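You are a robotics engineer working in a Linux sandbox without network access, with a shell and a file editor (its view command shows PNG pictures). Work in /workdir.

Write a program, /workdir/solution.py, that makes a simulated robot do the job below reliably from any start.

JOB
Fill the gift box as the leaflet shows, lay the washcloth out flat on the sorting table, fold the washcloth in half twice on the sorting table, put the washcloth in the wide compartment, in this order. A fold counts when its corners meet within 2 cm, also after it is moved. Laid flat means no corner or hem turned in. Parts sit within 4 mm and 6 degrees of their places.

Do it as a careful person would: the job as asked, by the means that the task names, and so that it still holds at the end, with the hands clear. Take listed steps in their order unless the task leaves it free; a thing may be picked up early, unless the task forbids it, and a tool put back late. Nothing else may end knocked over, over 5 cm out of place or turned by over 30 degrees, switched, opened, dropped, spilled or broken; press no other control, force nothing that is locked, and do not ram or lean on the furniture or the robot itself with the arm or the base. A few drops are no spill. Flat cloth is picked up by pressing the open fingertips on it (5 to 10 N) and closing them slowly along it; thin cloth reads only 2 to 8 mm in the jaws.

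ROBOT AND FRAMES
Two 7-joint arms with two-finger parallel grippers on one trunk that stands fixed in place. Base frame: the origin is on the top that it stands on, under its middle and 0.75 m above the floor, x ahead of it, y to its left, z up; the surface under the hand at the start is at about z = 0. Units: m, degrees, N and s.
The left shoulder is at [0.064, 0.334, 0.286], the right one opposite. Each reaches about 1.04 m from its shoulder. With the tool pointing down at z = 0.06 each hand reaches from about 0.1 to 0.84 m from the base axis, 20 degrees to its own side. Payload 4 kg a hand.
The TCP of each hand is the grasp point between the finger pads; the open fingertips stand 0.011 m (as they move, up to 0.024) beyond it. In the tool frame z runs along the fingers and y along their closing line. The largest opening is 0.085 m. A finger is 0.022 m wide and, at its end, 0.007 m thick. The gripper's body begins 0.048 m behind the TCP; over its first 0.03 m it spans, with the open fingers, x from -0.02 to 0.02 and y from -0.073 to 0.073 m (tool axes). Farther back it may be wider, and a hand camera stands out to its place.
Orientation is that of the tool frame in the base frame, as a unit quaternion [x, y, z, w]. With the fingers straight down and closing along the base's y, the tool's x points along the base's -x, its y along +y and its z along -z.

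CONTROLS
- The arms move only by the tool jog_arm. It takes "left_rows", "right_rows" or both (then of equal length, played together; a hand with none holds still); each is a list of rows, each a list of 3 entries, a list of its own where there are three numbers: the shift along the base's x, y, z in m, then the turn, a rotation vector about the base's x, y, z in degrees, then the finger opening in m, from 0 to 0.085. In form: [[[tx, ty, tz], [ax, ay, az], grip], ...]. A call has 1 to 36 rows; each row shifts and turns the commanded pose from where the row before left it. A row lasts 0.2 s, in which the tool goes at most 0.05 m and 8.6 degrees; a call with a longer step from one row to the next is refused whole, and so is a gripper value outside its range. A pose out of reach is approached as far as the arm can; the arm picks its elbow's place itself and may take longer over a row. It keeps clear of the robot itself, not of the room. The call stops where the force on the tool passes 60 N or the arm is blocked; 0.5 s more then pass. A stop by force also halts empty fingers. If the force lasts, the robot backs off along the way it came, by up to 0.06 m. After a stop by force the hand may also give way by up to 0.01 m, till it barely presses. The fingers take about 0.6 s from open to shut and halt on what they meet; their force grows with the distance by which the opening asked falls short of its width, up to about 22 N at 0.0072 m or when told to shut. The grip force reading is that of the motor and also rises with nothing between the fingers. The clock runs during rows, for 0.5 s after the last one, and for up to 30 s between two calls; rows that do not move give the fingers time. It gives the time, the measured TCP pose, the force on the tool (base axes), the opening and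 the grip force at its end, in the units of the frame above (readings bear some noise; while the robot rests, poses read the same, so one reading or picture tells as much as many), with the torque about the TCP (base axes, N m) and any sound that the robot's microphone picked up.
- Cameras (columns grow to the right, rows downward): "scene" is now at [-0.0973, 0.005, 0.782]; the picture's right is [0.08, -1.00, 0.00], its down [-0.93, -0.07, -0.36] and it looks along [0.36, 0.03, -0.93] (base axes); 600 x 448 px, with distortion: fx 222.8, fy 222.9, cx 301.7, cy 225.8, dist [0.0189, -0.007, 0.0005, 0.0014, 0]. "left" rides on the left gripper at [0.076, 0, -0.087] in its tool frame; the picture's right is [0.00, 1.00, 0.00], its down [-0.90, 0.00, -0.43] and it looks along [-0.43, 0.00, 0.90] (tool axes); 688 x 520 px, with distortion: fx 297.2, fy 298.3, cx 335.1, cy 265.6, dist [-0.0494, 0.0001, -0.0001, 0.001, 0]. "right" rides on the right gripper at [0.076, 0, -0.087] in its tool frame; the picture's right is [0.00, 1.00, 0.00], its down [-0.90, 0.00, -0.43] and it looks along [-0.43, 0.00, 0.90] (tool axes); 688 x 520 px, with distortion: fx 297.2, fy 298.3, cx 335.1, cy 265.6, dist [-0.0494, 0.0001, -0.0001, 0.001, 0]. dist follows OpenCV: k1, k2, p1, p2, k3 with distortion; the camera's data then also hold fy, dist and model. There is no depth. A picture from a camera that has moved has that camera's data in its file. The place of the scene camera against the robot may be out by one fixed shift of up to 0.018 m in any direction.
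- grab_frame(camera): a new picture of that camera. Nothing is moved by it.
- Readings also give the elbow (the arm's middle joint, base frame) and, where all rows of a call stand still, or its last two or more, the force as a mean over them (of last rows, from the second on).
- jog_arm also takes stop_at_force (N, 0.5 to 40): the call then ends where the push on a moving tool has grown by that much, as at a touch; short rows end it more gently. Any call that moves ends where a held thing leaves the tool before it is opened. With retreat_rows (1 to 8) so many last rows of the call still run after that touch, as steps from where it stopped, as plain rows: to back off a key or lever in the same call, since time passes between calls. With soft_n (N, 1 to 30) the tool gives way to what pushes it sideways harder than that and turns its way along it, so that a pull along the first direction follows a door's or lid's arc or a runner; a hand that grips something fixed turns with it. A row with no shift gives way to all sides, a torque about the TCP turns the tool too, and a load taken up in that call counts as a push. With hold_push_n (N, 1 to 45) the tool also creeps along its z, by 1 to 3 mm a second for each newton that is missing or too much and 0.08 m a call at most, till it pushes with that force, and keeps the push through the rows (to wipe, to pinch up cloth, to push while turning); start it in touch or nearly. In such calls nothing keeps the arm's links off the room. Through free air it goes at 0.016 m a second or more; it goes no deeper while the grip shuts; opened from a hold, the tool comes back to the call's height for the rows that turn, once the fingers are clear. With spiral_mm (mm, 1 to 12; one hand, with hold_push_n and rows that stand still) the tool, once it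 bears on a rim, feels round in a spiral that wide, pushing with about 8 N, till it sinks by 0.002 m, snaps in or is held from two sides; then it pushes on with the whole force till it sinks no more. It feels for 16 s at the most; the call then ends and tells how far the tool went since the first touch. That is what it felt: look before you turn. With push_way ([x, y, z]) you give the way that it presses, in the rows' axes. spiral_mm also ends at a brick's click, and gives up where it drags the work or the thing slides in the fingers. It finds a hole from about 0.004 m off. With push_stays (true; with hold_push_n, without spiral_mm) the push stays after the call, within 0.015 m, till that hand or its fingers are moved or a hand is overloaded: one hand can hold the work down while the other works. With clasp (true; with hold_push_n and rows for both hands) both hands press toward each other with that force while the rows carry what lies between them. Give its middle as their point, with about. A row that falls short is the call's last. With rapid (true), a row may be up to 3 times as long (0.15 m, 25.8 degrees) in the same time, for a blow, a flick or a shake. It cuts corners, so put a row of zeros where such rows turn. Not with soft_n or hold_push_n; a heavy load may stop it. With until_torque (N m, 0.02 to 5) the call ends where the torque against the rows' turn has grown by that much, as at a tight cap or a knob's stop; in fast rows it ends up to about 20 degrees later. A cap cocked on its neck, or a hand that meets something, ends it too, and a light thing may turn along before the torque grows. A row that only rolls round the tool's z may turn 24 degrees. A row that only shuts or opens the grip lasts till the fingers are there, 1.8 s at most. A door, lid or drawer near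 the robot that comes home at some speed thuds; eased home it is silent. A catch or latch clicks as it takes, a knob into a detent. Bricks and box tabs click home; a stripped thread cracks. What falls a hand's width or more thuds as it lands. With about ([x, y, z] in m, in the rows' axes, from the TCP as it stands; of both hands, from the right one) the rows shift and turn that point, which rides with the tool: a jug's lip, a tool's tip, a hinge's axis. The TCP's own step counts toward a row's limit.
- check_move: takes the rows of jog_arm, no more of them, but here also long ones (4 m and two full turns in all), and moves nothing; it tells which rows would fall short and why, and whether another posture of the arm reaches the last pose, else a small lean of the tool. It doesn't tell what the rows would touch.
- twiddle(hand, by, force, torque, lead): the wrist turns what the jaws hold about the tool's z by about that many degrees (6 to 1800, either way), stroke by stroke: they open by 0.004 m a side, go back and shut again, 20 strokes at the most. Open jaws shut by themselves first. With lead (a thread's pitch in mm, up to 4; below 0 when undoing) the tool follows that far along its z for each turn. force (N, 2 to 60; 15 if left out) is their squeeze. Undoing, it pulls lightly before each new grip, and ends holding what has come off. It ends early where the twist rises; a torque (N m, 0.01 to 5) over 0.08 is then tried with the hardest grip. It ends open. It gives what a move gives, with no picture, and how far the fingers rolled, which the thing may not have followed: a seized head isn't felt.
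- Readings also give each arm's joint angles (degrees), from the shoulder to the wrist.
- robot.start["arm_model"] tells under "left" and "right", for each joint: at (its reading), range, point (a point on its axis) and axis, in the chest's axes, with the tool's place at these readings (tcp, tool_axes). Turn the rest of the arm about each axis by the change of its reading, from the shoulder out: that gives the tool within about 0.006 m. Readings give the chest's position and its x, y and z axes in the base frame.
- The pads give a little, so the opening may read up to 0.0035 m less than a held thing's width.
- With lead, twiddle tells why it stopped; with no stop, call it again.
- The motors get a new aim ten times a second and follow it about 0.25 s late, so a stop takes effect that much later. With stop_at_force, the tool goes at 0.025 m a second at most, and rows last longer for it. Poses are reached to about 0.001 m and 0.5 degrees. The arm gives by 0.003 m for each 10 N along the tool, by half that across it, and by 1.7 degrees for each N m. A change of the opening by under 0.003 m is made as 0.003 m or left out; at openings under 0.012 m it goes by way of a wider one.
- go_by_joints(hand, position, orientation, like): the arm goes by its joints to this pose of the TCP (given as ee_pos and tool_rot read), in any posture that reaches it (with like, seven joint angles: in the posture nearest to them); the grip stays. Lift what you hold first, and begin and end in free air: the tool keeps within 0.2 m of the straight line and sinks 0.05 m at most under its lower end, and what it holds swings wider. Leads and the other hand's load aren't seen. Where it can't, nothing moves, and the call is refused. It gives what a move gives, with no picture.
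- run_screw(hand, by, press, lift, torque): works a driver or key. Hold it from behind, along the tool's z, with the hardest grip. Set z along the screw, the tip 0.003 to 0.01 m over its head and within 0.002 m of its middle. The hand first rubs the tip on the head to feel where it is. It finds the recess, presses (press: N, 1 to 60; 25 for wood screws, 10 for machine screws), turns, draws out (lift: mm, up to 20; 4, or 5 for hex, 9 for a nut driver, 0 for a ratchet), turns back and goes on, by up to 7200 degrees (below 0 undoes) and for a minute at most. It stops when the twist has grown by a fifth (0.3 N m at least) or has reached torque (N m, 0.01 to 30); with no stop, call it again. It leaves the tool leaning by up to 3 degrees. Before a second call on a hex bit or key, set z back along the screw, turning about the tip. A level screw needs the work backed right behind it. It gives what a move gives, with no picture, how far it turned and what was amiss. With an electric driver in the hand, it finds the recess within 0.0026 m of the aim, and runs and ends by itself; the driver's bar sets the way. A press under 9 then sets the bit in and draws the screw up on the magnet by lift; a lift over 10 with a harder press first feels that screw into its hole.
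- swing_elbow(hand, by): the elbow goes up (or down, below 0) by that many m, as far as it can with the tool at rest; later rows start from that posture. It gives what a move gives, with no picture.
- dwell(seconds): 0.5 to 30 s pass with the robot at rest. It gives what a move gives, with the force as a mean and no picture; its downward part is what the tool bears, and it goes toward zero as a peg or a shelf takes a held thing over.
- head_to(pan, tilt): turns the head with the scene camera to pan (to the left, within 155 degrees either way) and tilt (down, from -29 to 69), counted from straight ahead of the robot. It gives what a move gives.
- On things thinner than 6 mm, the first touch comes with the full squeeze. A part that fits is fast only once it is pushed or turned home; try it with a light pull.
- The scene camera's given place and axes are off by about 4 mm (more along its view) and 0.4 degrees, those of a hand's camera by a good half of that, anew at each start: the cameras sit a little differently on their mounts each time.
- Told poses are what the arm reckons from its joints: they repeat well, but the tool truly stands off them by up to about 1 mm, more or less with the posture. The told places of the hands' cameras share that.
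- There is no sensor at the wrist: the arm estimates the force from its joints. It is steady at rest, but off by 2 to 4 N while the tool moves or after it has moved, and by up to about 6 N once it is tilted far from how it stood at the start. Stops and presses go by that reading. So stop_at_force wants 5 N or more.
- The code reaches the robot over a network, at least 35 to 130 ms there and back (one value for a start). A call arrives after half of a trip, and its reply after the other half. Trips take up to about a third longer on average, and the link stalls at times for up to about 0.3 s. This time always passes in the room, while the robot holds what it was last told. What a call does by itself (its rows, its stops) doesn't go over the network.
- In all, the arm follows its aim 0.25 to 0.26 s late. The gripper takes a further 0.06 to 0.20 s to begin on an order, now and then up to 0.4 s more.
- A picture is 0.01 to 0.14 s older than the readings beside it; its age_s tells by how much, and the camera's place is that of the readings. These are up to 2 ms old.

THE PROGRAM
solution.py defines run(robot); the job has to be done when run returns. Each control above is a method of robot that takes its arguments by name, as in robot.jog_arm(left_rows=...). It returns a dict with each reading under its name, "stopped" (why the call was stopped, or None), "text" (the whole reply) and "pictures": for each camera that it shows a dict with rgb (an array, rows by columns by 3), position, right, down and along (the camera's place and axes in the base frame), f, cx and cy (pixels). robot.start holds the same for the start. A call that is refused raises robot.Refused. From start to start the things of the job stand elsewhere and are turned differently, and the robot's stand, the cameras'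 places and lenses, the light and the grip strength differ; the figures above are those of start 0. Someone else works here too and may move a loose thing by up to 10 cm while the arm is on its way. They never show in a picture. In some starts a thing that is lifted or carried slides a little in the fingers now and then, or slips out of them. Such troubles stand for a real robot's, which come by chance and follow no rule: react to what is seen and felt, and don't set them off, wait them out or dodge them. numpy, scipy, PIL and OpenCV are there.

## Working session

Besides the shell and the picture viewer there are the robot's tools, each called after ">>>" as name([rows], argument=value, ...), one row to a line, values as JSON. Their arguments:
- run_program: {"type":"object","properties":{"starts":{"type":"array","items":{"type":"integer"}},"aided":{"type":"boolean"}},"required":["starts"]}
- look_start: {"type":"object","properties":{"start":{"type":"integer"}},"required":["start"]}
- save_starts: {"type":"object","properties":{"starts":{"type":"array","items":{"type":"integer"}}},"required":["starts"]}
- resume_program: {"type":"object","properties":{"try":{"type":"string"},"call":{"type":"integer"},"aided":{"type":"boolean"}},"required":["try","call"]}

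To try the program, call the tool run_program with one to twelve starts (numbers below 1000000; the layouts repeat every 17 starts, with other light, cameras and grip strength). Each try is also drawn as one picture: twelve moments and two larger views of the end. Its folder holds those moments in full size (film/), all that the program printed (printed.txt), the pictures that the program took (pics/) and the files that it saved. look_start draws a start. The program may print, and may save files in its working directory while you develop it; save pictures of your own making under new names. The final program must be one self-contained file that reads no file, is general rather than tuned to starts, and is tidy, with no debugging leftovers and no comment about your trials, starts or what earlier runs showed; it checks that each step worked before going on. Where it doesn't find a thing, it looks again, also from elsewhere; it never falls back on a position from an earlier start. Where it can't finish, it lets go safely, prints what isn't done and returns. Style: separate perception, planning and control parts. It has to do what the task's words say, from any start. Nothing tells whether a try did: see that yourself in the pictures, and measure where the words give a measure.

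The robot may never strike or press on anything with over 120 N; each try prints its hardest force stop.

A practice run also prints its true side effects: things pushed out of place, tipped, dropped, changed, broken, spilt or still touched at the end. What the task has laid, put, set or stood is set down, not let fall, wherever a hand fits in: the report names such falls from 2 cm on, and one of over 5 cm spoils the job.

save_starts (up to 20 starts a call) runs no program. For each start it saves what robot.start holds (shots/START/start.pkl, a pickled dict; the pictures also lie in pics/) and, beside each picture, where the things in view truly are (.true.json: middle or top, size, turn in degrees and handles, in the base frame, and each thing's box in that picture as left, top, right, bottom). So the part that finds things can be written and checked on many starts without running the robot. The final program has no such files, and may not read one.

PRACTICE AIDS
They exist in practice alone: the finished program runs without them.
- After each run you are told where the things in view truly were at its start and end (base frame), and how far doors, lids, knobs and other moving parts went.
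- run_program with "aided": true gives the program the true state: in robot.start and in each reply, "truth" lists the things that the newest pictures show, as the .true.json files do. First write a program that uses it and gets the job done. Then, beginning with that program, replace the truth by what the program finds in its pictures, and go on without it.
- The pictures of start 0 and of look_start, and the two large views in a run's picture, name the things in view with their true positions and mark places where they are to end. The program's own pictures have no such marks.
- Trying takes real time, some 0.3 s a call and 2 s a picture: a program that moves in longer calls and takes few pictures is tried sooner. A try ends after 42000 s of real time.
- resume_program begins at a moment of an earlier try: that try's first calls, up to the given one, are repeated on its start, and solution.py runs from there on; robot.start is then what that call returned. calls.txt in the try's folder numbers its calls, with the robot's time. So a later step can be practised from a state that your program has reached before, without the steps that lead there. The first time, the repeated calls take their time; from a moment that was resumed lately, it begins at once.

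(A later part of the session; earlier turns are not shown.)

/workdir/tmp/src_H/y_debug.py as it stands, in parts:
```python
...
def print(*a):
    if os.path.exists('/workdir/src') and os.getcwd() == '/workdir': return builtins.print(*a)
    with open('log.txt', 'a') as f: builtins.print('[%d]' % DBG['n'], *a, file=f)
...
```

>>> run_program(starts=[283,284,285,286,287,288,289,290,291,292,293,294])

```text
start 283: the program ran to its end; ended at 1158 s after 661 calls; force stops 0; side effects: none; picture: runs/175_start283/film.png
truly, at the start (base frame, m): long strip middle [0.566, -0.481, 0.028], turned -45.0 degrees; short strip middle [0.495, -0.551, 0.028], turned -45.0 degrees; short strip middle [0.531, -0.516, 0.028], turned -45.0 degrees; pink jar middle [0.453, -0.597, 0.04], turned -7.0 degrees; yellow jar middle [0.453, -0.704, 0.04], turned -57.0 degrees; green jar middle [0.4, -0.544, 0.04], turned -32.0 degrees; purple jar middle [0.347, -0.598, 0.04], turned -107.0 degrees; orange jar middle [0.525, -0.655, 0.04], turned -140.0 degrees; blue jar middle [0.4, -0.651, 0.04], turned -82.0 degrees; washcloth middle [0.112, -0.118, 0.021], its own corners [[0.148, -0.15, 0.003], [0.105, -0.043, 0.007], [0.041, -0.136, 0.032], [0.122, -0.224, 0.003]], 28% lying open; sorting table top [0.362, -0.189, 0.0], turned -45.0 degrees; wide compartment top [0.365, -0.381, 0.01], turned -45.0 degrees; gift leaflet middle [0.394, -0.023, 0.133], turned -41.0 degrees; gift box middle [0.328, -0.419, 0.031], turned -45.0 degrees; gift board middle [0.407, -0.498, 0.01], turned -45.0 degrees
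truly, at the end (base frame, m): long strip middle [0.266, -0.481, 0.03], turned -45.0 degrees; short strip middle [0.245, -0.46, 0.03], turned -136.0 degrees; short strip middle [0.287, -0.501, 0.03], turned -135.0 degrees; pink jar middle [0.245, -0.421, 0.043], turned -8.0 degrees; yellow jar middle [0.285, -0.462, 0.043], turned -57.0 degrees; green jar middle [0.325, -0.502, 0.043], turned -32.0 degrees; purple jar middle [0.206, -0.458, 0.043], turned -107.0 degrees; orange jar middle [0.247, -0.5, 0.043], turned -141.0 degrees; washcloth middle [0.363, -0.352, 0.023], its own corners [[0.361, -0.27, 0.03], [0.36, -0.271, 0.012], [0.364, -0.273, 0.018], [0.364, -0.267, 0.019]], 25% lying open; sorting table top [0.362, -0.189, 0.0], turned -45.0 degrees; wide compartment top [0.367, -0.382, 0.01], turned -45.0 degrees; gift box middle [0.329, -0.419, 0.031], turned -45.0 degrees; gift board middle [0.407, -0.499, 0.01], turned -45.0 degrees; gift leaflet middle [0.394, -0.023, 0.133], turned -41.0 degrees
The short strip needs another try: stopped in row 4 (right hand): the held thing left the tool; the commanded pose is now the measured one
Flattening starts over: stopped in row 17 (left hand): the held thing left the tool; the commanded pose is now the measured one
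Flattening starts over: no side corner landed in the open
Flattening starts over: stopped in row 10 (left hand): the held thing left the tool; the commanded pose is now the measured one
Flattening starts over: stopped in row 7 (left hand): the held thing left the tool; the commanded pose is now the measured one
Done: the box is filled and the folded washcloth lies in its wide compartment.

start 284: the program ran to its end; ended at 1510 s after 814 calls; force stops 0; side effects: none; picture: runs/175_start284/film.png
truly, at the start (base frame, m): long strip middle [0.566, -0.481, 0.028], turned -45.0 degrees; short strip middle [0.495, -0.552, 0.028], turned -45.0 degrees; short strip middle [0.53, -0.516, 0.028], turned -45.0 degrees; pink jar middle [0.453, -0.598, 0.04], turned -7.0 degrees; yellow jar middle [0.443, -0.74, 0.04], turned 160.0 degrees; green jar middle [0.4, -0.544, 0.04], turned -32.0 degrees; purple jar middle [0.346, -0.598, 0.04], turned -107.0 degrees; orange jar middle [0.506, -0.651, 0.04], turned 18.0 degrees; blue jar middle [0.4, -0.651, 0.04], turned -82.0 degrees; washcloth middle [0.127, -0.142, 0.024], its own corners [[0.15, -0.178, 0.003], [0.137, -0.063, 0.009], [0.148, -0.159, 0.062], [0.085, -0.244, 0.003]], 25% lying open; sorting table top [0.362, -0.189, 0.0], turned -45.0 degrees; wide compartment top [0.365, -0.381, 0.01], turned -45.0 degrees; gift leaflet middle [0.398, -0.046, 0.133], turned -53.0 degrees; gift box middle [0.327, -0.419, 0.031], turned -45.0 degrees; gift board middle [0.407, -0.499, 0.01], turned -45.0 degrees
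truly, at the end (base frame, m): long strip middle [0.268, -0.481, 0.03], turned -45.0 degrees; short strip middle [0.247, -0.46, 0.03], turned -135.0 degrees; short strip middle [0.289, -0.501, 0.03], turned -135.0 degrees; pink jar middle [0.246, -0.421, 0.043], turned -8.0 degrees; yellow jar middle [0.285, -0.46, 0.043], turned 160.0 degrees; green jar middle [0.327, -0.502, 0.043], turned -29.0 degrees; purple jar middle [0.208, -0.458, 0.043], turned -108.0 degrees; orange jar middle [0.249, -0.5, 0.043], turned 17.0 degrees; blue jar middle [0.29, -0.542, 0.043], turned -81.0 degrees; washcloth middle [0.362, -0.355, 0.023], its own corners [[0.363, -0.269, 0.013], [0.365, -0.267, 0.019], [0.369, -0.265, 0.026], [0.357, -0.273, 0.03]], 26% lying open; sorting table top [0.362, -0.189, 0.0], turned -45.0 degrees; wide compartment top [0.367, -0.381, 0.01], turned -45.0 degrees; gift box middle [0.33, -0.419, 0.031], turned -45.0 degrees; gift board middle [0.407, -0.498, 0.01], turned -45.0 degrees; gift leaflet middle [0.411, -0.035, 0.133], turned -52.0 degrees
Folding starts over: the corners do not meet
Flattening starts over: stopped in row 6 (left hand): the held thing left the tool; the commanded pose is now the measured one
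Folding starts over: the folds have come apart
Flattening starts over: no side corner landed in the open
Flattening starts over: no corner came free
Flattening starts over: stopped in row 8 (right hand): the held thing left the tool; the commanded pose is now the measured one
Done: the box is filled and the folded washcloth lies in its wide compartment.

start 285: the program ran to its end; ended at 1318 s after 704 calls; force stops 0; side effects: none; picture: runs/175_start285/film.png
truly, at the start (base frame, m): long strip middle [0.566, -0.481, 0.028], turned -45.0 degrees; short strip middle [0.495, -0.551, 0.028], turned -45.0 degrees; short strip middle [0.531, -0.516, 0.028], turned -45.0 degrees; pink jar middle [0.453, -0.597, 0.04], turned -7.0 degrees; yellow jar middle [0.463, -0.733, 0.04], turned 175.0 degrees; green jar middle [0.4, -0.544, 0.04], turned -32.0 degrees; purple jar middle [0.347, -0.598, 0.04], turned -107.0 degrees; orange jar middle [0.507, -0.65, 0.04], turned 18.0 degrees; blue jar middle [0.4, -0.651, 0.04], turned -82.0 degrees; washcloth middle [0.051, -0.156, 0.02], its own corners [[0.089, -0.192, 0.003], [0.041, -0.083, 0.004], [-0.072, -0.096, 0.009], [0.063, -0.267, 0.003]], 34% lying open; sorting table top [0.362, -0.189, 0.0], turned -45.0 degrees; wide compartment top [0.365, -0.381, 0.01], turned -45.0 degrees; gift leaflet middle [0.384, -0.025, 0.133], turned -39.0 degrees; gift board middle [0.407, -0.498, 0.01], turned -45.0 degrees
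truly, at the end (base frame, m): long strip middle [0.266, -0.482, 0.03], turned -45.0 degrees; short strip middle [0.245, -0.461, 0.03], turned -136.0 degrees; short strip middle [0.286, -0.503, 0.03], turned -135.0 degrees; pink jar middle [0.242, -0.422, 0.043], turned -7.0 degrees; yellow jar middle [0.285, -0.464, 0.043], turned 174.0 degrees; green jar middle [0.325, -0.504, 0.043], turned -33.0 degrees; purple jar middle [0.206, -0.46, 0.043], turned -108.0 degrees; orange jar middle [0.248, -0.503, 0.043], turned 17.0 degrees; blue jar middle [0.288, -0.541, 0.043], turned -83.0 degrees; washcloth middle [0.361, -0.355, 0.023], its own corners [[0.37, -0.268, 0.024], [0.356, -0.275, 0.031], [0.362, -0.269, 0.013], [0.353, -0.277, 0.018]], 25% lying open; sorting table top [0.362, -0.189, 0.0], turned -45.0 degrees; wide compartment top [0.366, -0.383, 0.01], turned -45.0 degrees; gift box middle [0.328, -0.42, 0.031], turned -45.0 degrees; gift board middle [0.407, -0.498, 0.01], turned -45.0 degrees; gift leaflet middle [0.396, -0.012, 0.133], turned -40.0 degrees
Flattening starts over: the cloth slipped out of the fingers
Folding starts over: the corners do not meet
Folding starts over: the corners do not meet
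Flattening starts over: the right arm fell short
Done: the box is filled and the folded washcloth lies in its wide compartment.

start 286: the program ran to its end; ended at 696 s after 400 calls; force stops 0; side effects: none; picture: runs/175_start286/film.png
truly, at the start (base frame, m): long strip middle [0.566, -0.481, 0.028], turned -45.0 degrees; short strip middle [0.495, -0.551, 0.028], turned -45.0 degrees; short strip middle [0.531, -0.516, 0.028], turned -45.0 degrees; pink jar middle [0.443, -0.591, 0.04], turned -44.0 degrees; yellow jar middle [0.465, -0.754, 0.037], turned -105.0 degrees; green jar middle [0.388, -0.539, 0.04], turned 53.0 degrees; purple jar middle [0.347, -0.598, 0.04], turned -107.0 degrees; orange jar middle [0.507, -0.65, 0.04], turned 18.0 degrees; blue jar middle [0.4, -0.651, 0.04], turned -82.0 degrees; washcloth middle [0.119, -0.148, 0.022], its own corners [[0.148, -0.187, 0.003], [0.133, -0.07, 0.007], [0.044, -0.151, 0.035], [0.115, -0.256, 0.003]], 30% lying open; sorting table top [0.362, -0.189, 0.0], turned -45.0 degrees; wide compartment top [0.365, -0.381, 0.01], turned -45.0 degrees; gift leaflet middle [0.446, -0.11, 0.133], turned -56.0 degrees; gift board middle [0.407, -0.498, 0.01], turned -45.0 degrees; gift box middle [0.328, -0.419, 0.031], turned -45.0 degrees; teal t-shirt middle [0.607, -0.788, 0.037], its own corners (two of the hem, then the upper outer ends) [[0.662, -0.845, 0.002], [0.603, -0.801, 0.001], [0.638, -0.688, 0.001], [0.586, -0.885, 0.001]], the middle of its top edge [0.557, -0.72, 0.005], 19% lying open
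truly, at the end (base frame, m): long strip middle [0.265, -0.48, 0.03], turned -46.0 degrees; short strip middle [0.245, -0.459, 0.03], turned 48.0 degrees; pink jar middle [0.244, -0.42, 0.043], turned -44.0 degrees; yellow jar middle [0.285, -0.462, 0.043], turned -87.0 degrees; purple jar middle [0.206, -0.458, 0.043], turned -108.0 degrees; orange jar middle [0.246, -0.499, 0.043], turned 17.0 degrees; washcloth middle [0.361, -0.355, 0.023], its own corners [[0.363, -0.273, 0.017], [0.356, -0.275, 0.013], [0.36, -0.271, 0.033], [0.366, -0.265, 0.021]], 26% lying open; sorting table top [0.362, -0.189, 0.0], turned -45.0 degrees; wide compartment top [0.366, -0.382, 0.01], turned -46.0 degrees; gift box middle [0.328, -0.419, 0.031], turned -46.0 degrees; gift board middle [0.406, -0.499, 0.01], turned -45.0 degrees; gift leaflet middle [0.46, -0.101, 0.133], turned -56.0 degrees
truly, parts that move: right drawer of the table slides from 0 (shut) to 310 (open) mm: 0 at the start, 0 to 0 on the way, 0 at the end
The yellow jar was not set right: something is in the fingers' way
Done: the box is filled and the folded washcloth lies in its wide compartment.

start 287: the program ran to its end; ended at 1233 s after 698 calls; force stops 0; side effects: none; picture: runs/175_start287/film.png
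truly, at the start (base frame, m): long strip middle [0.566, -0.481, 0.028], turned -45.0 degrees; short strip middle [0.495, -0.551, 0.028], turned -45.0 degrees; short strip middle [0.531, -0.516, 0.028], turned -45.0 degrees; pink jar middle [0.453, -0.597, 0.04], turned -7.0 degrees; yellow jar middle [0.468, -0.726, 0.04], turned 151.0 degrees; green jar middle [0.4, -0.544, 0.04], turned -32.0 degrees; purple jar middle [0.347, -0.598, 0.04], turned -107.0 degrees; orange jar middle [0.507, -0.65, 0.04], turned 18.0 degrees; blue jar middle [0.4, -0.651, 0.04], turned -82.0 degrees; washcloth middle [0.074, -0.16, 0.022], its own corners [[0.108, -0.195, 0.003], [0.073, -0.082, 0.006], [0.002, -0.173, 0.032], [0.076, -0.266, 0.003]], 29% lying open; sorting table top [0.362, -0.189, 0.0], turned -45.0 degrees; wide compartment top [0.365, -0.381, 0.01], turned -45.0 degrees; gift leaflet middle [0.462, -0.073, 0.133], turned -45.0 degrees; gift board middle [0.407, -0.498, 0.01], turned -45.0 degrees; gift box middle [0.328, -0.419, 0.031], turned -45.0 degrees; teal t-shirt middle [0.607, -0.788, 0.037], its own corners (two of the hem, then the upper outer ends) [[0.662, -0.845, 0.002], [0.603, -0.801, 0.001], [0.638, -0.688, 0.001], [0.586, -0.885, 0.001]], the middle of its top edge [0.557, -0.72, 0.005], 19% lying open
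truly, at the end (base frame, m): long strip middle [0.266, -0.482, 0.03], turned -46.0 degrees; short strip middle [0.245, -0.461, 0.03], turned -136.0 degrees; short strip middle [0.286, -0.502, 0.03], turned -136.0 degrees; pink jar middle [0.242, -0.421, 0.043], turned -7.0 degrees; yellow jar middle [0.283, -0.461, 0.043], turned 151.0 degrees; green jar middle [0.323, -0.503, 0.043], turned -33.0 degrees; purple jar middle [0.207, -0.46, 0.043], turned -107.0 degrees; orange jar middle [0.245, -0.5, 0.043], turned 18.0 degrees; blue jar middle [0.287, -0.544, 0.043], turned -80.0 degrees; washcloth middle [0.359, -0.357, 0.023], its own corners [[0.371, -0.271, 0.013], [0.356, -0.274, 0.012], [0.361, -0.27, 0.031], [0.371, -0.269, 0.024]], 26% lying open; sorting table top [0.362, -0.189, 0.0], turned -45.0 degrees; wide compartment top [0.365, -0.383, 0.01], turned -45.0 degrees; gift box middle [0.327, -0.42, 0.031], turned -45.0 degrees; gift board middle [0.407, -0.499, 0.01], turned -45.0 degrees; gift leaflet middle [0.462, -0.073, 0.133], turned -45.0 degrees
Flattening starts over: stopped in row 13 (left hand): the held thing left the tool; the commanded pose is now the measured one
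Flattening starts over: no corner of the cloth is in sight
Flattening starts over: no side corner landed in the open
Folding starts over: the corners do not meet
Flattening starts over: the fingers did not catch the cloth
Done: the box is filled and the folded washcloth lies in its wide compartment.

start 288: the program ran to its end; ended at 928 s after 506 calls; force stops 0; side effects: none; picture: runs/175_start288/film.png
truly, at the start (base frame, m): long strip middle [0.566, -0.481, 0.028], turned -45.0 degrees; short strip middle [0.495, -0.551, 0.028], turned -45.0 degrees; short strip middle [0.531, -0.516, 0.028], turned -45.0 degrees; pink jar middle [0.453, -0.597, 0.04], turned -7.0 degrees; yellow jar middle [0.442, -0.737, 0.04], turned -15.0 degrees; green jar middle [0.4, -0.544, 0.04], turned -32.0 degrees; purple jar middle [0.333, -0.623, 0.04], turned -76.0 degrees; orange jar middle [0.54, -0.656, 0.04], turned 41.0 degrees; blue jar middle [0.386, -0.677, 0.04], turned 130.0 degrees; washcloth middle [0.128, -0.146, 0.021], its own corners [[0.155, -0.189, 0.003], [0.143, -0.074, 0.003], [0.061, -0.136, 0.031], [0.096, -0.255, 0.003]], 29% lying open; sorting table top [0.362, -0.189, 0.0], turned -45.0 degrees; wide compartment top [0.365, -0.381, 0.01], turned -45.0 degrees; gift leaflet middle [0.407, -0.04, 0.133], turned -58.0 degrees; gift box middle [0.328, -0.419, 0.031], turned -45.0 degrees; gift board middle [0.407, -0.498, 0.01], turned -45.0 degrees
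truly, at the end (base frame, m): long strip middle [0.269, -0.48, 0.03], turned -45.0 degrees; short strip middle [0.248, -0.46, 0.03], turned -134.0 degrees; short strip middle [0.29, -0.501, 0.03], turned -135.0 degrees; pink jar middle [0.248, -0.42, 0.043], turned -8.0 degrees; yellow jar middle [0.287, -0.461, 0.043], turned -15.0 degrees; green jar middle [0.329, -0.501, 0.043], turned -33.0 degrees; purple jar middle [0.21, -0.458, 0.043], turned -76.0 degrees; orange jar middle [0.249, -0.5, 0.043], turned 40.0 degrees; blue jar middle [0.29, -0.54, 0.043], turned 129.0 degrees; washcloth middle [0.364, -0.354, 0.022], its own corners [[0.366, -0.265, 0.025], [0.361, -0.277, 0.039], [0.361, -0.27, 0.013], [0.36, -0.27, 0.018]], 26% lying open; sorting table top [0.362, -0.189, 0.0], turned -45.0 degrees; wide compartment top [0.368, -0.381, 0.01], turned -45.0 degrees; gift box middle [0.33, -0.418, 0.031], turned -45.0 degrees; gift board middle [0.408, -0.498, 0.01], turned -45.0 degrees; gift leaflet middle [0.416, -0.035, 0.133], turned -58.0 degrees
Folding starts over: the corners do not meet
Flattening starts over: stopped in row 14 (left hand): the held thing left the tool; the commanded pose is now the measured one
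Done: the box is filled and the folded washcloth lies in its wide compartment.

start 289: the program ran to its end; ended at 730 s after 411 calls; force stops 0; side effects: none; picture: runs/175_start289/film.png
truly, at the start (base frame, m): long strip middle [0.566, -0.481, 0.028], turned -45.0 degrees; short strip middle [0.495, -0.551, 0.028], turned -45.0 degrees; short strip middle [0.531, -0.516, 0.028], turned -45.0 degrees; pink jar middle [0.453, -0.597, 0.04], turned -7.0 degrees; yellow jar middle [0.417, -0.743, 0.037], turned 25.0 degrees; green jar middle [0.4, -0.544, 0.04], turned -32.0 degrees; purple jar middle [0.347, -0.598, 0.04], turned -107.0 degrees; orange jar middle [0.54, -0.68, 0.037], turned 95.0 degrees; blue jar middle [0.4, -0.651, 0.04], turned -82.0 degrees; washcloth middle [0.089, -0.157, 0.021], its own corners [[0.121, -0.195, 0.003], [0.082, -0.085, 0.005], [0.023, -0.172, 0.03], [0.092, -0.267, 0.003]], 28% lying open; sorting table top [0.362, -0.189, 0.0], turned -45.0 degrees; wide compartment top [0.365, -0.381, 0.01], turned -45.0 degrees; gift board middle [0.407, -0.498, 0.01], turned -45.0 degrees; gift leaflet middle [0.389, -0.051, 0.133], turned -35.0 degrees; gift box middle [0.328, -0.419, 0.031], turned -45.0 degrees; teal t-shirt middle [0.607, -0.788, 0.037], its own corners (two of the hem, then the upper outer ends) [[0.662, -0.845, 0.002], [0.603, -0.801, 0.001], [0.638, -0.688, 0.001], [0.586, -0.885, 0.001]], the middle of its top edge [0.557, -0.72, 0.005], 19% lying open
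truly, at the end (base frame, m): long strip middle [0.265, -0.483, 0.03], turned -45.0 degrees; short strip middle [0.244, -0.462, 0.03], turned -135.0 degrees; pink jar middle [0.242, -0.424, 0.043], turned -8.0 degrees; yellow jar middle [0.285, -0.465, 0.043], turned 29.0 degrees; purple jar middle [0.205, -0.461, 0.043], turned -108.0 degrees; washcloth middle [0.361, -0.352, 0.025], its own corners [[0.358, -0.274, 0.018], [0.365, -0.267, 0.013], [0.361, -0.271, 0.041], [0.367, -0.267, 0.026]], 23% lying open; sorting table top [0.362, -0.189, 0.0], turned -45.0 degrees; wide compartment top [0.365, -0.383, 0.01], turned -45.0 degrees; gift box middle [0.327, -0.421, 0.031], turned -45.0 degrees; gift board middle [0.406, -0.499, 0.01], turned -45.0 degrees; gift leaflet middle [0.411, -0.029, 0.133], turned -39.0 degrees
truly, parts that move: right drawer of the table slides from 0 (shut) to 310 (open) mm: 0 at the start, 0 to 0 on the way, 0 at the end
Done: the box is filled and the folded washcloth lies in its wide compartment.

start 290: the program ran to its end; ended at 710 s after 409 calls; force stops 0; side effects: none; picture: runs/175_start290/film.png
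truly, at the start (base frame, m): long strip middle [0.566, -0.481, 0.028], turned -45.0 degrees; short strip middle [0.495, -0.551, 0.028], turned -45.0 degrees; short strip middle [0.531, -0.516, 0.028], turned -45.0 degrees; pink jar middle [0.453, -0.597, 0.04], turned -7.0 degrees; yellow jar middle [0.435, -0.718, 0.04], turned 44.0 degrees; green jar middle [0.4, -0.544, 0.04], turned -32.0 degrees; purple jar middle [0.347, -0.598, 0.04], turned -107.0 degrees; orange jar middle [0.539, -0.65, 0.04], turned -29.0 degrees; blue jar middle [0.4, -0.651, 0.04], turned -82.0 degrees; washcloth middle [0.146, -0.147, 0.02], its own corners [[0.178, -0.186, 0.003], [0.157, -0.073, 0.005], [0.041, -0.063, 0.007], [0.15, -0.263, 0.003]], 34% lying open; sorting table top [0.362, -0.189, 0.0], turned -45.0 degrees; wide compartment top [0.365, -0.381, 0.01], turned -45.0 degrees; gift leaflet middle [0.466, -0.08, 0.133], turned -48.0 degrees; gift box middle [0.328, -0.419, 0.031], turned -45.0 degrees; gift board middle [0.407, -0.498, 0.01], turned -45.0 degrees
truly, at the end (base frame, m): long strip middle [0.267, -0.48, 0.03], turned -45.0 degrees; short strip middle [0.246, -0.46, 0.03], turned -135.0 degrees; short strip middle [0.288, -0.501, 0.03], turned -136.0 degrees; pink jar middle [0.245, -0.422, 0.043], turned -7.0 degrees; yellow jar middle [0.284, -0.461, 0.043], turned 44.0 degrees; green jar middle [0.326, -0.503, 0.043], turned -32.0 degrees; purple jar middle [0.208, -0.46, 0.043], turned -108.0 degrees; orange jar middle [0.248, -0.499, 0.043], turned -32.0 degrees; blue jar middle [0.289, -0.543, 0.043], turned -80.0 degrees; washcloth middle [0.364, -0.353, 0.022], its own corners [[0.368, -0.269, 0.013], [0.359, -0.274, 0.035], [0.367,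 -0.264, 0.025], [0.366, -0.265, 0.02]], 25% lying open; sorting table top [0.362, -0.189, 0.0], turned -45.0 degrees; wide compartment top [0.367, -0.381, 0.01], turned -45.0 degrees; gift box middle [0.329, -0.419, 0.031], turned -45.0 degrees; gift board middle [0.407, -0.498, 0.01], turned -45.0 degrees; gift leaflet middle [0.466, -0.08, 0.133], turned -48.0 degrees
Flattening starts over: stopped in row 19 (right hand): the held thing left the tool; the commanded pose is now the measured one
Done: the box is filled and the folded washcloth lies in its wide compartment.

start 291: the program ran to its end; ended at 3388 s after 1771 calls; force stops 0; side effects: none; picture: runs/175_start291/film.png
truly, at the start (base frame, m): long strip middle [0.531, -0.516, 0.028], turned -45.0 degrees; short strip middle [0.46, -0.587, 0.028], turned -45.0 degrees; short strip middle [0.495, -0.551, 0.028], turned -45.0 degrees; pink jar middle [0.418, -0.633, 0.04], turned -7.0 degrees; yellow jar middle [0.42, -0.769, 0.04], turned -88.0 degrees; green jar middle [0.365, -0.58, 0.04], turned -32.0 degrees; purple jar middle [0.311, -0.633, 0.04], turned -107.0 degrees; orange jar middle [0.475, -0.717, 0.04], turned 19.0 degrees; blue jar middle [0.364, -0.686, 0.04], turned -82.0 degrees; washcloth middle [0.06, -0.143, 0.022], its own corners [[0.095, -0.177, 0.003], [0.057, -0.065, 0.007], [0.008, -0.168, 0.035], [0.061, -0.25, 0.003]], 28% lying open; sorting table top [0.327, -0.224, 0.0], turned -45.0 degrees; wide compartment top [0.33, -0.417, 0.01], turned -45.0 degrees; gift leaflet middle [0.392, -0.066, 0.133], turned -60.0 degrees; gift box middle [0.292, -0.455, 0.031], turned -45.0 degrees; gift board middle [0.371, -0.534, 0.01], turned -45.0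 degrees
truly, at the end (base frame, m): pink jar middle [0.209, -0.456, 0.043], turned -8.0 degrees; yellow jar middle [0.248, -0.498, 0.043], turned -88.0 degrees; washcloth middle [0.326, -0.391, 0.023], its own corners [[0.319, -0.313, 0.013], [0.322, -0.309, 0.035], [0.329, -0.302, 0.017], [0.334, -0.31, 0.015]], 26% lying open; sorting table top [0.327, -0.224, 0.0], turned -45.0 degrees; wide compartment top [0.331, -0.418, 0.01], turned -45.0 degrees; gift box middle [0.293, -0.455, 0.031], turned -45.0 degrees; gift board middle [0.372, -0.534, 0.01], turned -45.0 degrees; gift leaflet middle [0.419, -0.045, 0.133], turned -56.0 degrees
Flattening starts over: stopped in row 9 (left hand): the held thing left the tool; the commanded pose is now the measured one
Flattening starts over: stopped in row 13 (left hand): the held thing left the tool; the commanded pose is now the measured one
Flattening starts over: the hands do not hold the ends of one hem
Flattening starts over: the cloth is no longer where it was seen
Flattening starts over: stopped in row 1 (left hand): the held thing left the tool; the commanded pose is now the measured one
Folding starts over: an inner corner has curled back
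Flattening starts over: stopped in row 18 (left hand): the held thing left the tool; the commanded pose is now the measured one
Flattening starts over: the cloth slipped out of the fingers
Folding starts over: an inner corner has curled back
Flattening starts over: stopped in row 12 (left hand): the held thing left the tool; the commanded pose is now the measured one
Flattening starts over: the cloth is no longer where it was seen
Folding starts over: the corners do not meet
Flattening starts over: the cloth is no longer where it was seen
Folding starts over: the corners do not meet
Flattening starts over: stopped in row 8 (left hand): the held thing left the tool; the commanded pose is now the measured one
Flattening starts over: stopped in row 14 (left hand): the held thing left the tool; the commanded pose is now the measured one
Folding starts over: the corners do not meet
Folding starts over: the corners do not meet
Flattening starts over: the fingers did not catch the cloth
Flattening starts over: the cloth slipped out of the fingers
Flattening starts over: stopped in row 13 (left hand): the held thing left the tool; the commanded pose is now the measured one
Done: the box is filled and the folded washcloth lies in its wide compartment.

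start 292: the program ran to its end; ended at 2303 s after 1152 calls; force stops 0; side effects: none; picture: runs/175_start292/film.png
truly, at the start (base frame, m): long strip middle [0.495, -0.481, 0.028], turned -45.0 degrees; short strip middle [0.424, -0.551, 0.028], turned -45.0 degrees; short strip middle [0.46, -0.516, 0.028], turned -45.0 degrees; pink jar middle [0.383, -0.597, 0.04], turned -7.0 degrees; yellow jar middle [0.367, -0.757, 0.038], turned -60.0 degrees; green jar middle [0.33, -0.544, 0.04], turned -32.0 degrees; purple jar middle [0.276, -0.598, 0.04], turned -107.0 degrees; orange jar middle [0.436, -0.65, 0.04], turned 18.0 degrees; blue jar middle [0.329, -0.651, 0.04], turned -82.0 degrees; washcloth middle [-0.035, -0.178, 0.021], its own corners [[0.001, -0.212, 0.003], [-0.044, -0.108, 0.005], [-0.097, -0.195, 0.03], [-0.029, -0.287, 0.003]], 28% lying open; sorting table top [0.292, -0.189, 0.0], turned -45.0 degrees; wide compartment top [0.295, -0.381, 0.01], turned -45.0 degrees; gift leaflet middle [0.433, -0.083, 0.133], turned -54.0 degrees; gift box middle [0.257, -0.419, 0.031], turned -45.0 degrees; gift board middle [0.336, -0.498, 0.01], turned -45.0 degrees
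truly, at the end (base frame, m): pink jar middle [0.176, -0.422, 0.043], turned -7.0 degrees; yellow jar middle [0.215, -0.462, 0.043], turned 2.0 degrees; washcloth middle [0.292, -0.354, 0.022], its own corners [[0.294, -0.266, 0.018], [0.293, -0.268, 0.013], [0.287, -0.273, 0.035], [0.293, -0.267, 0.029]], 26% lying open; sorting table top [0.292, -0.189, 0.0], turned -45.0 degrees; wide compartment top [0.296, -0.381, 0.01], turned -45.0 degrees; gift box middle [0.258, -0.419, 0.031], turned -45.0 degrees; gift board middle [0.336, -0.498, 0.01], turned -45.0 degrees; gift leaflet middle [0.443, -0.076, 0.133], turned -55.0 degrees
truly, parts that move: right drawer of the table slides from 0 (shut) to 310 (open) mm: 0 at the start, 0 to 0 on the way, 0 at the end
Flattening starts over: no corner came free
Flattening starts over: the cloth slipped out of the fingers
Folding starts over: an inner corner has curled back
Flattening starts over: stopped in row 9 (left hand): the held thing left the tool; the commanded pose is now the measured one
Flattening starts over: no corner came free
Flattening starts over: no corner came free
Folding starts over: an inner corner has curled back
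Flattening starts over: no corner came free
Flattening starts over: no corner came free
Flattening starts over: no side corner landed in the open
Flattening starts over: no side corner landed in the open
Done: the box is filled and the folded washcloth lies in its wide compartment.

start 293: the program ran to its end; ended at 1683 s after 926 calls; force stops 0; side effects: none; picture: runs/175_start293/film.png
truly, at the start (base frame, m): long strip middle [0.495, -0.481, 0.028], turned -45.0 degrees; short strip middle [0.424, -0.552, 0.028], turned -45.0 degrees; short strip middle [0.46, -0.516, 0.028], turned -45.0 degrees; pink jar middle [0.383, -0.598, 0.04], turned -7.0 degrees; yellow jar middle [0.382, -0.704, 0.04], turned -57.0 degrees; green jar middle [0.33, -0.544, 0.04], turned -32.0 degrees; purple jar middle [0.255, -0.61, 0.04], turned -39.0 degrees; orange jar middle [0.436, -0.651, 0.04], turned 18.0 degrees; blue jar middle [0.329, -0.651, 0.04], turned -82.0 degrees; washcloth middle [0.009, -0.158, 0.021], its own corners [[0.045, -0.189, 0.003], [-0.006, -0.085, 0.007], [-0.056, -0.184, 0.033], [0.035, -0.26, 0.003]], 28% lying open; sorting table top [0.292, -0.189, 0.0], turned -45.0 degrees; wide compartment top [0.295, -0.381, 0.01], turned -45.0 degrees; gift leaflet middle [0.394, -0.053, 0.133], turned -59.0 degrees; teal t-shirt middle [0.536, -0.788, 0.037], its own corners (two of the hem, then the upper outer ends) [[0.591, -0.845, 0.002], [0.532, -0.801, 0.001], [0.567, -0.688, 0.001], [0.515, -0.885, 0.001]], the middle of its top edge [0.486, -0.72, 0.005], 19% lying open; gift board middle [0.336, -0.499, 0.01], turned -45.0 degrees; gift box middle [0.257, -0.419, 0.031], turned -45.0 degrees
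truly, at the end (base frame, m): pink jar middle [0.173, -0.424, 0.043], turned -8.0 degrees; washcloth middle [0.291, -0.354, 0.022], its own corners [[0.286, -0.274, 0.031], [0.298, -0.269, 0.012], [0.299, -0.27, 0.018], [0.293, -0.267, 0.021]], 25% lying open; sorting table top [0.292, -0.189, 0.0], turned -45.0 degrees; wide compartment top [0.295, -0.383, 0.01], turned -45.0 degrees; gift box middle [0.257, -0.421, 0.031], turned -45.0 degrees; gift board middle [0.336, -0.499, 0.01], turned -45.0 degrees; gift leaflet middle [0.416, -0.037, 0.133], turned -57.0 degrees
The yellow jar needs another try: stopped in row 4 (right hand): the held thing left the tool; the commanded pose is now the measured one
The orange jar needs another try: stopped in row 4 (right hand): the held thing left the tool; the commanded pose is now the measured one
Flattening starts over: stopped in row 13 (left hand): the held thing left the tool; the commanded pose is now the measured one
Flattening starts over: stopped in row 15 (left hand): the held thing left the tool; the commanded pose is now the measured one
Folding starts over: the corners do not meet
Folding starts over: the corners do not meet
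Done: the box is filled and the folded washcloth lies in its wide compartment.

start 294: the program ran to its end; ended at 777 s after 437 calls; force stops 0; side effects: none; picture: runs/175_start294/film.png
truly, at the start (base frame, m): long strip middle [0.566, -0.481, 0.028], turned -45.0 degrees; short strip middle [0.495, -0.552, 0.028], turned -45.0 degrees; short strip middle [0.53, -0.516, 0.028], turned -45.0 degrees; pink jar middle [0.453, -0.598, 0.04], turned -7.0 degrees; yellow jar middle [0.438, -0.725, 0.04], turned 116.0 degrees; green jar middle [0.4, -0.544, 0.04], turned -32.0 degrees; purple jar middle [0.346, -0.598, 0.04], turned -107.0 degrees; orange jar middle [0.506, -0.651, 0.04], turned 18.0 degrees; blue jar middle [0.4, -0.651, 0.04], turned -82.0 degrees; washcloth middle [0.15, -0.116, 0.02], its own corners [[0.182, -0.159, 0.003], [0.171, -0.043, 0.003], [0.082, -0.111, 0.027], [0.125, -0.224, 0.003]], 32% lying open; sorting table top [0.362, -0.189, 0.0], turned -45.0 degrees; wide compartment top [0.365, -0.381, 0.01], turned -45.0 degrees; gift leaflet middle [0.398, -0.02, 0.133], turned -28.0 degrees; gift board middle [0.407, -0.499, 0.01], turned -45.0 degrees
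truly, at the end (base frame, m): long strip middle [0.267, -0.48, 0.03], turned -45.0 degrees; short strip middle [0.247, -0.459, 0.03], turned -136.0 degrees; pink jar middle [0.246, -0.42, 0.043], turned -8.0 degrees; yellow jar middle [0.286, -0.462, 0.043], turned 115.0 degrees; purple jar middle [0.209, -0.459, 0.043], turned -107.0 degrees; washcloth middle [0.36, -0.357, 0.023], its own corners [[0.36, -0.271, 0.013], [0.359, -0.271, 0.018], [0.368, -0.264, 0.028], [0.357, -0.276, 0.037]], 26% lying open; sorting table top [0.362, -0.189, 0.0], turned -45.0 degrees; wide compartment top [0.367, -0.381, 0.01], turned -45.0 degrees; gift box middle [0.329, -0.419, 0.031], turned -45.0 degrees; gift board middle [0.407, -0.498, 0.01], turned -45.0 degrees; gift leaflet middle [0.41, -0.006, 0.133], turned -31.0 degrees
Flattening starts over: no corner came free
Flattening starts over: the cloth slipped out of the fingers
Done: the box is filled and the folded washcloth lies in its wide compartment.
```

```bash
cd /workdir; cat tmp/g165.py; echo ----; cat tmp/ver.py; echo ----; cat tmp/ver2.py; ls runs/175_start291 runs/175_start291/film
```

```text
import numpy as np
C={259:[[0.292, -0.269, 0.031], [0.299, -0.269, 0.026], [0.301, -0.271, 0.019], [0.293, -0.268, 0.013]],
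260:[[0.366, -0.266, 0.025], [0.367, -0.267, 0.018], [0.363, -0.269, 0.013], [0.355, -0.276, 0.032]],
261:[[0.358, -0.273, 0.032], [0.367, -0.264, 0.028], [0.367, -0.264, 0.022], [0.366, -0.266, 0.013]],
262:[[0.363, -0.272, 0.013], [0.349, -0.282, 0.013], [0.364, -0.268, 0.038], [0.362, -0.269, 0.017]],
263:[[0.368, -0.266, 0.025], [0.356, -0.275, 0.037], [0.357, -0.274, 0.013], [0.366, -0.269, 0.018]],
264:[[0.368, -0.264, 0.013], [0.359, -0.272, 0.028], [0.37, -0.262, 0.026], [0.372, -0.269, 0.019]],
265:[[0.364, -0.267, 0.034], [0.36, -0.27, 0.022], [0.356, -0.275, 0.018], [0.356, -0.274, 0.013]],
266:[[0.368, -0.266, 0.018], [0.361, -0.27, 0.013], [0.357, -0.274, 0.031], [0.365, -0.265, 0.024]],
267:[[0.37, -0.272, 0.019], [0.364, -0.266, 0.026], [0.359, -0.272, 0.031], [0.36, -0.272, 0.013]],
268:[[0.366, -0.265, 0.025], [0.354, -0.277, 0.033], [0.358, -0.274, 0.013], [0.36, -0.271, 0.018]],
269:[[0.359, -0.273, 0.037], [0.366, -0.266, 0.012], [0.369, -0.266, 0.017], [0.366, -0.265, 0.025]],
270:[[0.367, -0.273, 0.036], [0.359, -0.272, 0.012], [0.371, -0.266, 0.013], [0.369, -0.264, 0.021]]}
S=.5**.5
for k,c in C.items():
    c=np.array(c); c=c[np.argsort(c[:,2])]; ab=np.c_[S*(c[:,0]-c[:,1]),S*(c[:,0]+c[:,1]),c[:,2]]*1e3
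    print(k,'xy %.1f 3d %.1f'%(np.linalg.norm((c[:,None]-c[None])[...,:2],axis=2).max()*1e3,np.linalg.norm(c[:,None]-c[None],axis=2).max()*1e3),(ab-[ab[:,0].min(),ab[:,1].max(),0]).round().astype(int).tolist())
----
exec(open('/workdir/dev/data.py').read())
import json
run=sys.argv[1]
def pic(f):
    p=json.load(open(f[:-4]+'.json')); p['rgb']=cv2.imread(f)[:,:,::-1].copy(); return p
flat,boxes=[],[]
for d in sorted(glob.glob('runs/%s_*'%run)):
    fs=sorted(glob.glob(d+'/pics/*.png'),key=lambda f:int(os.path.basename(f).split('_')[0]))
    room=Room(); room.box=Frame(np.array([0.328,-0.419,0]),-45)
    for f in [f for f in fs if 'left' in f][::-1]:
        v=View(pic(f))
        o=find_cloth(v,room)
        if o is not None and o.whole and o.area>0.06:
            g=Grid(Frame(o.centre,-45),(-0.17,0.17),(-0.17,0.17),0.001); im=v.sample(v.rgb,g.points(0.004))[::-1,:,::-1]
            im=cv2.convertScaleAbs(im,alpha=140/np.median(im.max(2))); cv2.putText(im,d[-3:]+' %.2f'%(o.area/CLOTH_SIDE**2),(5,18),0,0.6,(0,255,255),2); flat.append(im); break
    f=[f for f in fs if 'right' in f][-4]; v=View(pic(f))
    g=Grid(room.box,(-0.11,0.11),(-0.17,0.17),0.001); im=v.sample(v.rgb,g.points(0.06))[::-1,:,::-1]
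    im=cv2.convertScaleAbs(im,alpha=140/np.median(im.max(2))); cv2.putText(im,d[-3:],(5,18),0,0.6,(0,255,255),2); boxes.append(im)
def grid(ims,n):
    ims=ims+[np.zeros_like(ims[0])]*(-len(ims)%n); return np.vstack([np.hstack(ims[i:i+n]) for i in range(0,len(ims),n)])
cv2.imwrite('tmp/a.png',grid(flat,4)); cv2.imwrite('tmp/b.png',grid(boxes,6))
----
exec(open('/workdir/dev/data.py').read())
import json
run=sys.argv[1]
def pic(f):
    p=json.load(open(f[:-4]+'.json')); p['rgb']=cv2.imread(f)[:,:,::-1].copy(); return p
boxes=[]
for d in sorted(glob.glob('runs/%s_*'%run)):
    fs=sorted(glob.glob(d+'/pics/*.png'),key=lambda f:int(os.path.basename(f).split('_')[0]))
    k=next(i for i in range(20,len(fs)) if 'left' in fs[i]); V=[View(pic(f)) for f in fs[k-2:k]]
    box=Frame(np.array([0.257 if d.endswith('259') else 0.328,-0.419,0]),-45)
    fit=fit_box(V,box,mount_free=True); V=[v.remounted(fit.mount) for v in V]; box=fit.frame
    g=Grid(box,(-0.11,0.11),(-0.16,-0.015),0.00066); v=V[1]; im=v.sample(v.rgb,g.points(0.06))[::-1,:,::-1]
    im=cv2.convertScaleAbs(im,alpha=140/np.median(im.max(2))); cv2.putText(im,d[-3:],(5,18),0,0.6,(0,0,255),2); boxes.append(im)
    out=[]
    for part in plan_parts([['pink','yellow','green'],['purple','orange','blue']])[1:]:
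        goal=part.goal(box)
        if part.colour:
            lid=standing_lid(V,part.colour,goal); out.append(lid and round(1e3*span(lid.origin,goal.origin),1))
        else: out.append('%d deg'%strip_swing(V,goal))
    builtins.print(d[-3:],out)
def grid(ims,n):
    ims=ims+[np.zeros_like(ims[0])]*(-len(ims)%n); return np.vstack([np.hstack(ims[i:i+n]) for i in range(0,len(ims),n)])
cv2.imwrite('tmp/b.png',grid(boxes,4))
runs/175_start291:
calls.txt
film
film.png
pics
printed.txt
solution.py

runs/175_start291/film:
00_0s.png
01_80s.png
02_172s.png
03_339s.png
04_639s.png
05_885s.png
06_1093s.png
07_1499s.png
08_2049s.png
09_2521s.png
10_2943s.png
11_3388s.png
```

```bash
cd /workdir && cat > tmp/g175.py <<'EOF'
import numpy as np
C={283:[[0.361, -0.27, 0.03], [0.36, -0.271, 0.012], [0.364, -0.273, 0.018], [0.364, -0.267, 0.019]],
284:[[0.363, -0.269, 0.013], [0.365, -0.267, 0.019], [0.369, -0.265, 0.026], [0.357, -0.273, 0.03]],
285:[[0.37, -0.268, 0.024], [0.356, -0.275, 0.031], [0.362, -0.269, 0.013], [0.353, -0.277, 0.018]],
286:[[0.363, -0.273, 0.017], [0.356, -0.275, 0.013], [0.36, -0.271, 0.033], [0.366, -0.265, 0.021]],
287:[[0.371, -0.271, 0.013], [0.356, -0.274, 0.012], [0.361, -0.27, 0.031], [0.371, -0.269, 0.024]],
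288:[[0.366, -0.265, 0.025], [0.361, -0.277, 0.039], [0.361, -0.27, 0.013], [0.36, -0.27, 0.018]],
289:[[0.358, -0.274, 0.018], [0.365, -0.267, 0.013], [0.361, -0.271, 0.041], [0.367, -0.267, 0.026]],
290:[[0.368, -0.269, 0.013], [0.359, -0.274, 0.035], [0.367, -0.264, 0.025], [0.366, -0.265, 0.02]],
291:[[0.319, -0.313, 0.013], [0.322, -0.309, 0.035], [0.329, -0.302, 0.017], [0.334, -0.31, 0.015]],
292:[[0.294, -0.266, 0.018], [0.293, -0.268, 0.013], [0.287, -0.273, 0.035], [0.293, -0.267, 0.029]],
293:[[0.286, -0.274, 0.031], [0.298, -0.269, 0.012], [0.299, -0.27, 0.018], [0.293, -0.267, 0.021]],
294:[[0.36, -0.271, 0.013], [0.359, -0.271, 0.018], [0.368, -0.264, 0.028], [0.357, -0.276, 0.037]]}
for k,c in C.items():
    c=np.array(c)
    print(k,'xy %.1f 3d %.1f'%(np.linalg.norm((c[:,None]-c[None])[...,:2],axis=2).max()*1e3,np.linalg.norm(c[:,None]-c[None],axis=2).max()*1e3))
EOF
python3 tmp/g175.py
sed -i "s/room.box=Frame(np.array(\[0.328,-0.419,0\]),-45)/room.box=Frame(np.array({2:[0.293,-0.455,0],3:[0.257,-0.419,0],4:[0.257,-0.42,0]}.get(int(d[-3:])%17,[0.328,-0.419,0])),-45)/" tmp/ver.py
sed -i "s/box=Frame(np.array(\[0.257 if d.endswith('259') else 0.328,-0.419,0\]),-45)/box=Frame(np.array({2:[0.293,-0.455,0],3:[0.257,-0.419,0],4:[0.257,-0.42,0]}.get(int(d[-3:])%17,[0.328,-0.419,0])),-45)/; s#tmp/b.png#tmp/c.png#" tmp/ver2.py
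(python3 tmp/ver.py 175 & python3 tmp/ver2.py 175; wait) 2>&1 | tail -20
```

```text
283 xy 6.0 3d 18.1
284 xy 14.4 3d 18.5
285 xy 19.2 3d 20.1
286 xy 14.1 3d 20.8
287 xy 15.8 3d 20.6
288 xy 13.0 3d 26.9
289 xy 11.4 3d 28.6
290 xy 12.8 3d 24.3
291 xy 15.3 3d 23.3
292 xy 9.9 3d 23.3
293 xy 13.6 3d 23.0
294 xy 16.3 3d 24.7
283 ['-1 deg', '0 deg', 0.6, 1.4, 1.8, 1.1, 1.0, 2.1]
284 ['0 deg', '0 deg', 0.2, 2.7, 0.5, 0.7, 0.7, 1.9]
285 ['0 deg', '0 deg', 2.7, 0.7, 0.8, 0.1, 2.4, 0.2]
286 ['4 deg', '1 deg', 0.5, 0.3, 2.2, 0.7, 0.7, 1.9]
287 ['-1 deg', '0 deg', 1.8, 2.7, 2.1, 1.2, 1.1, 2.4]
288 ['1 deg', '0 deg', 1.0, 0.9, 1.2, 0.7, 1.5, 0.4]
289 ['0 deg', '4 deg', 2.4, 1.4, 2.2, 1.0, 0.8, 2.7]
290 ['0 deg', '0 deg', 1.6, 2.3, 0.5, 1.4, 0.5, 2.2]
291 ['0 deg', '1 deg', 0.9, 2.2, 1.0, 1.0, 2.2, 2.3]
292 ['0 deg', '0 deg', 1.3, 1.9, 1.5, 0.2, 1.1, 0.9]
293 ['0 deg', '0 deg', 1.6, 0.7, 0.4, 1.1, 1.8, 2.3]
294 ['-1 deg', '0 deg', 0.5, 1.0, 0.7, 0.7, 0.6, 0.3]
```

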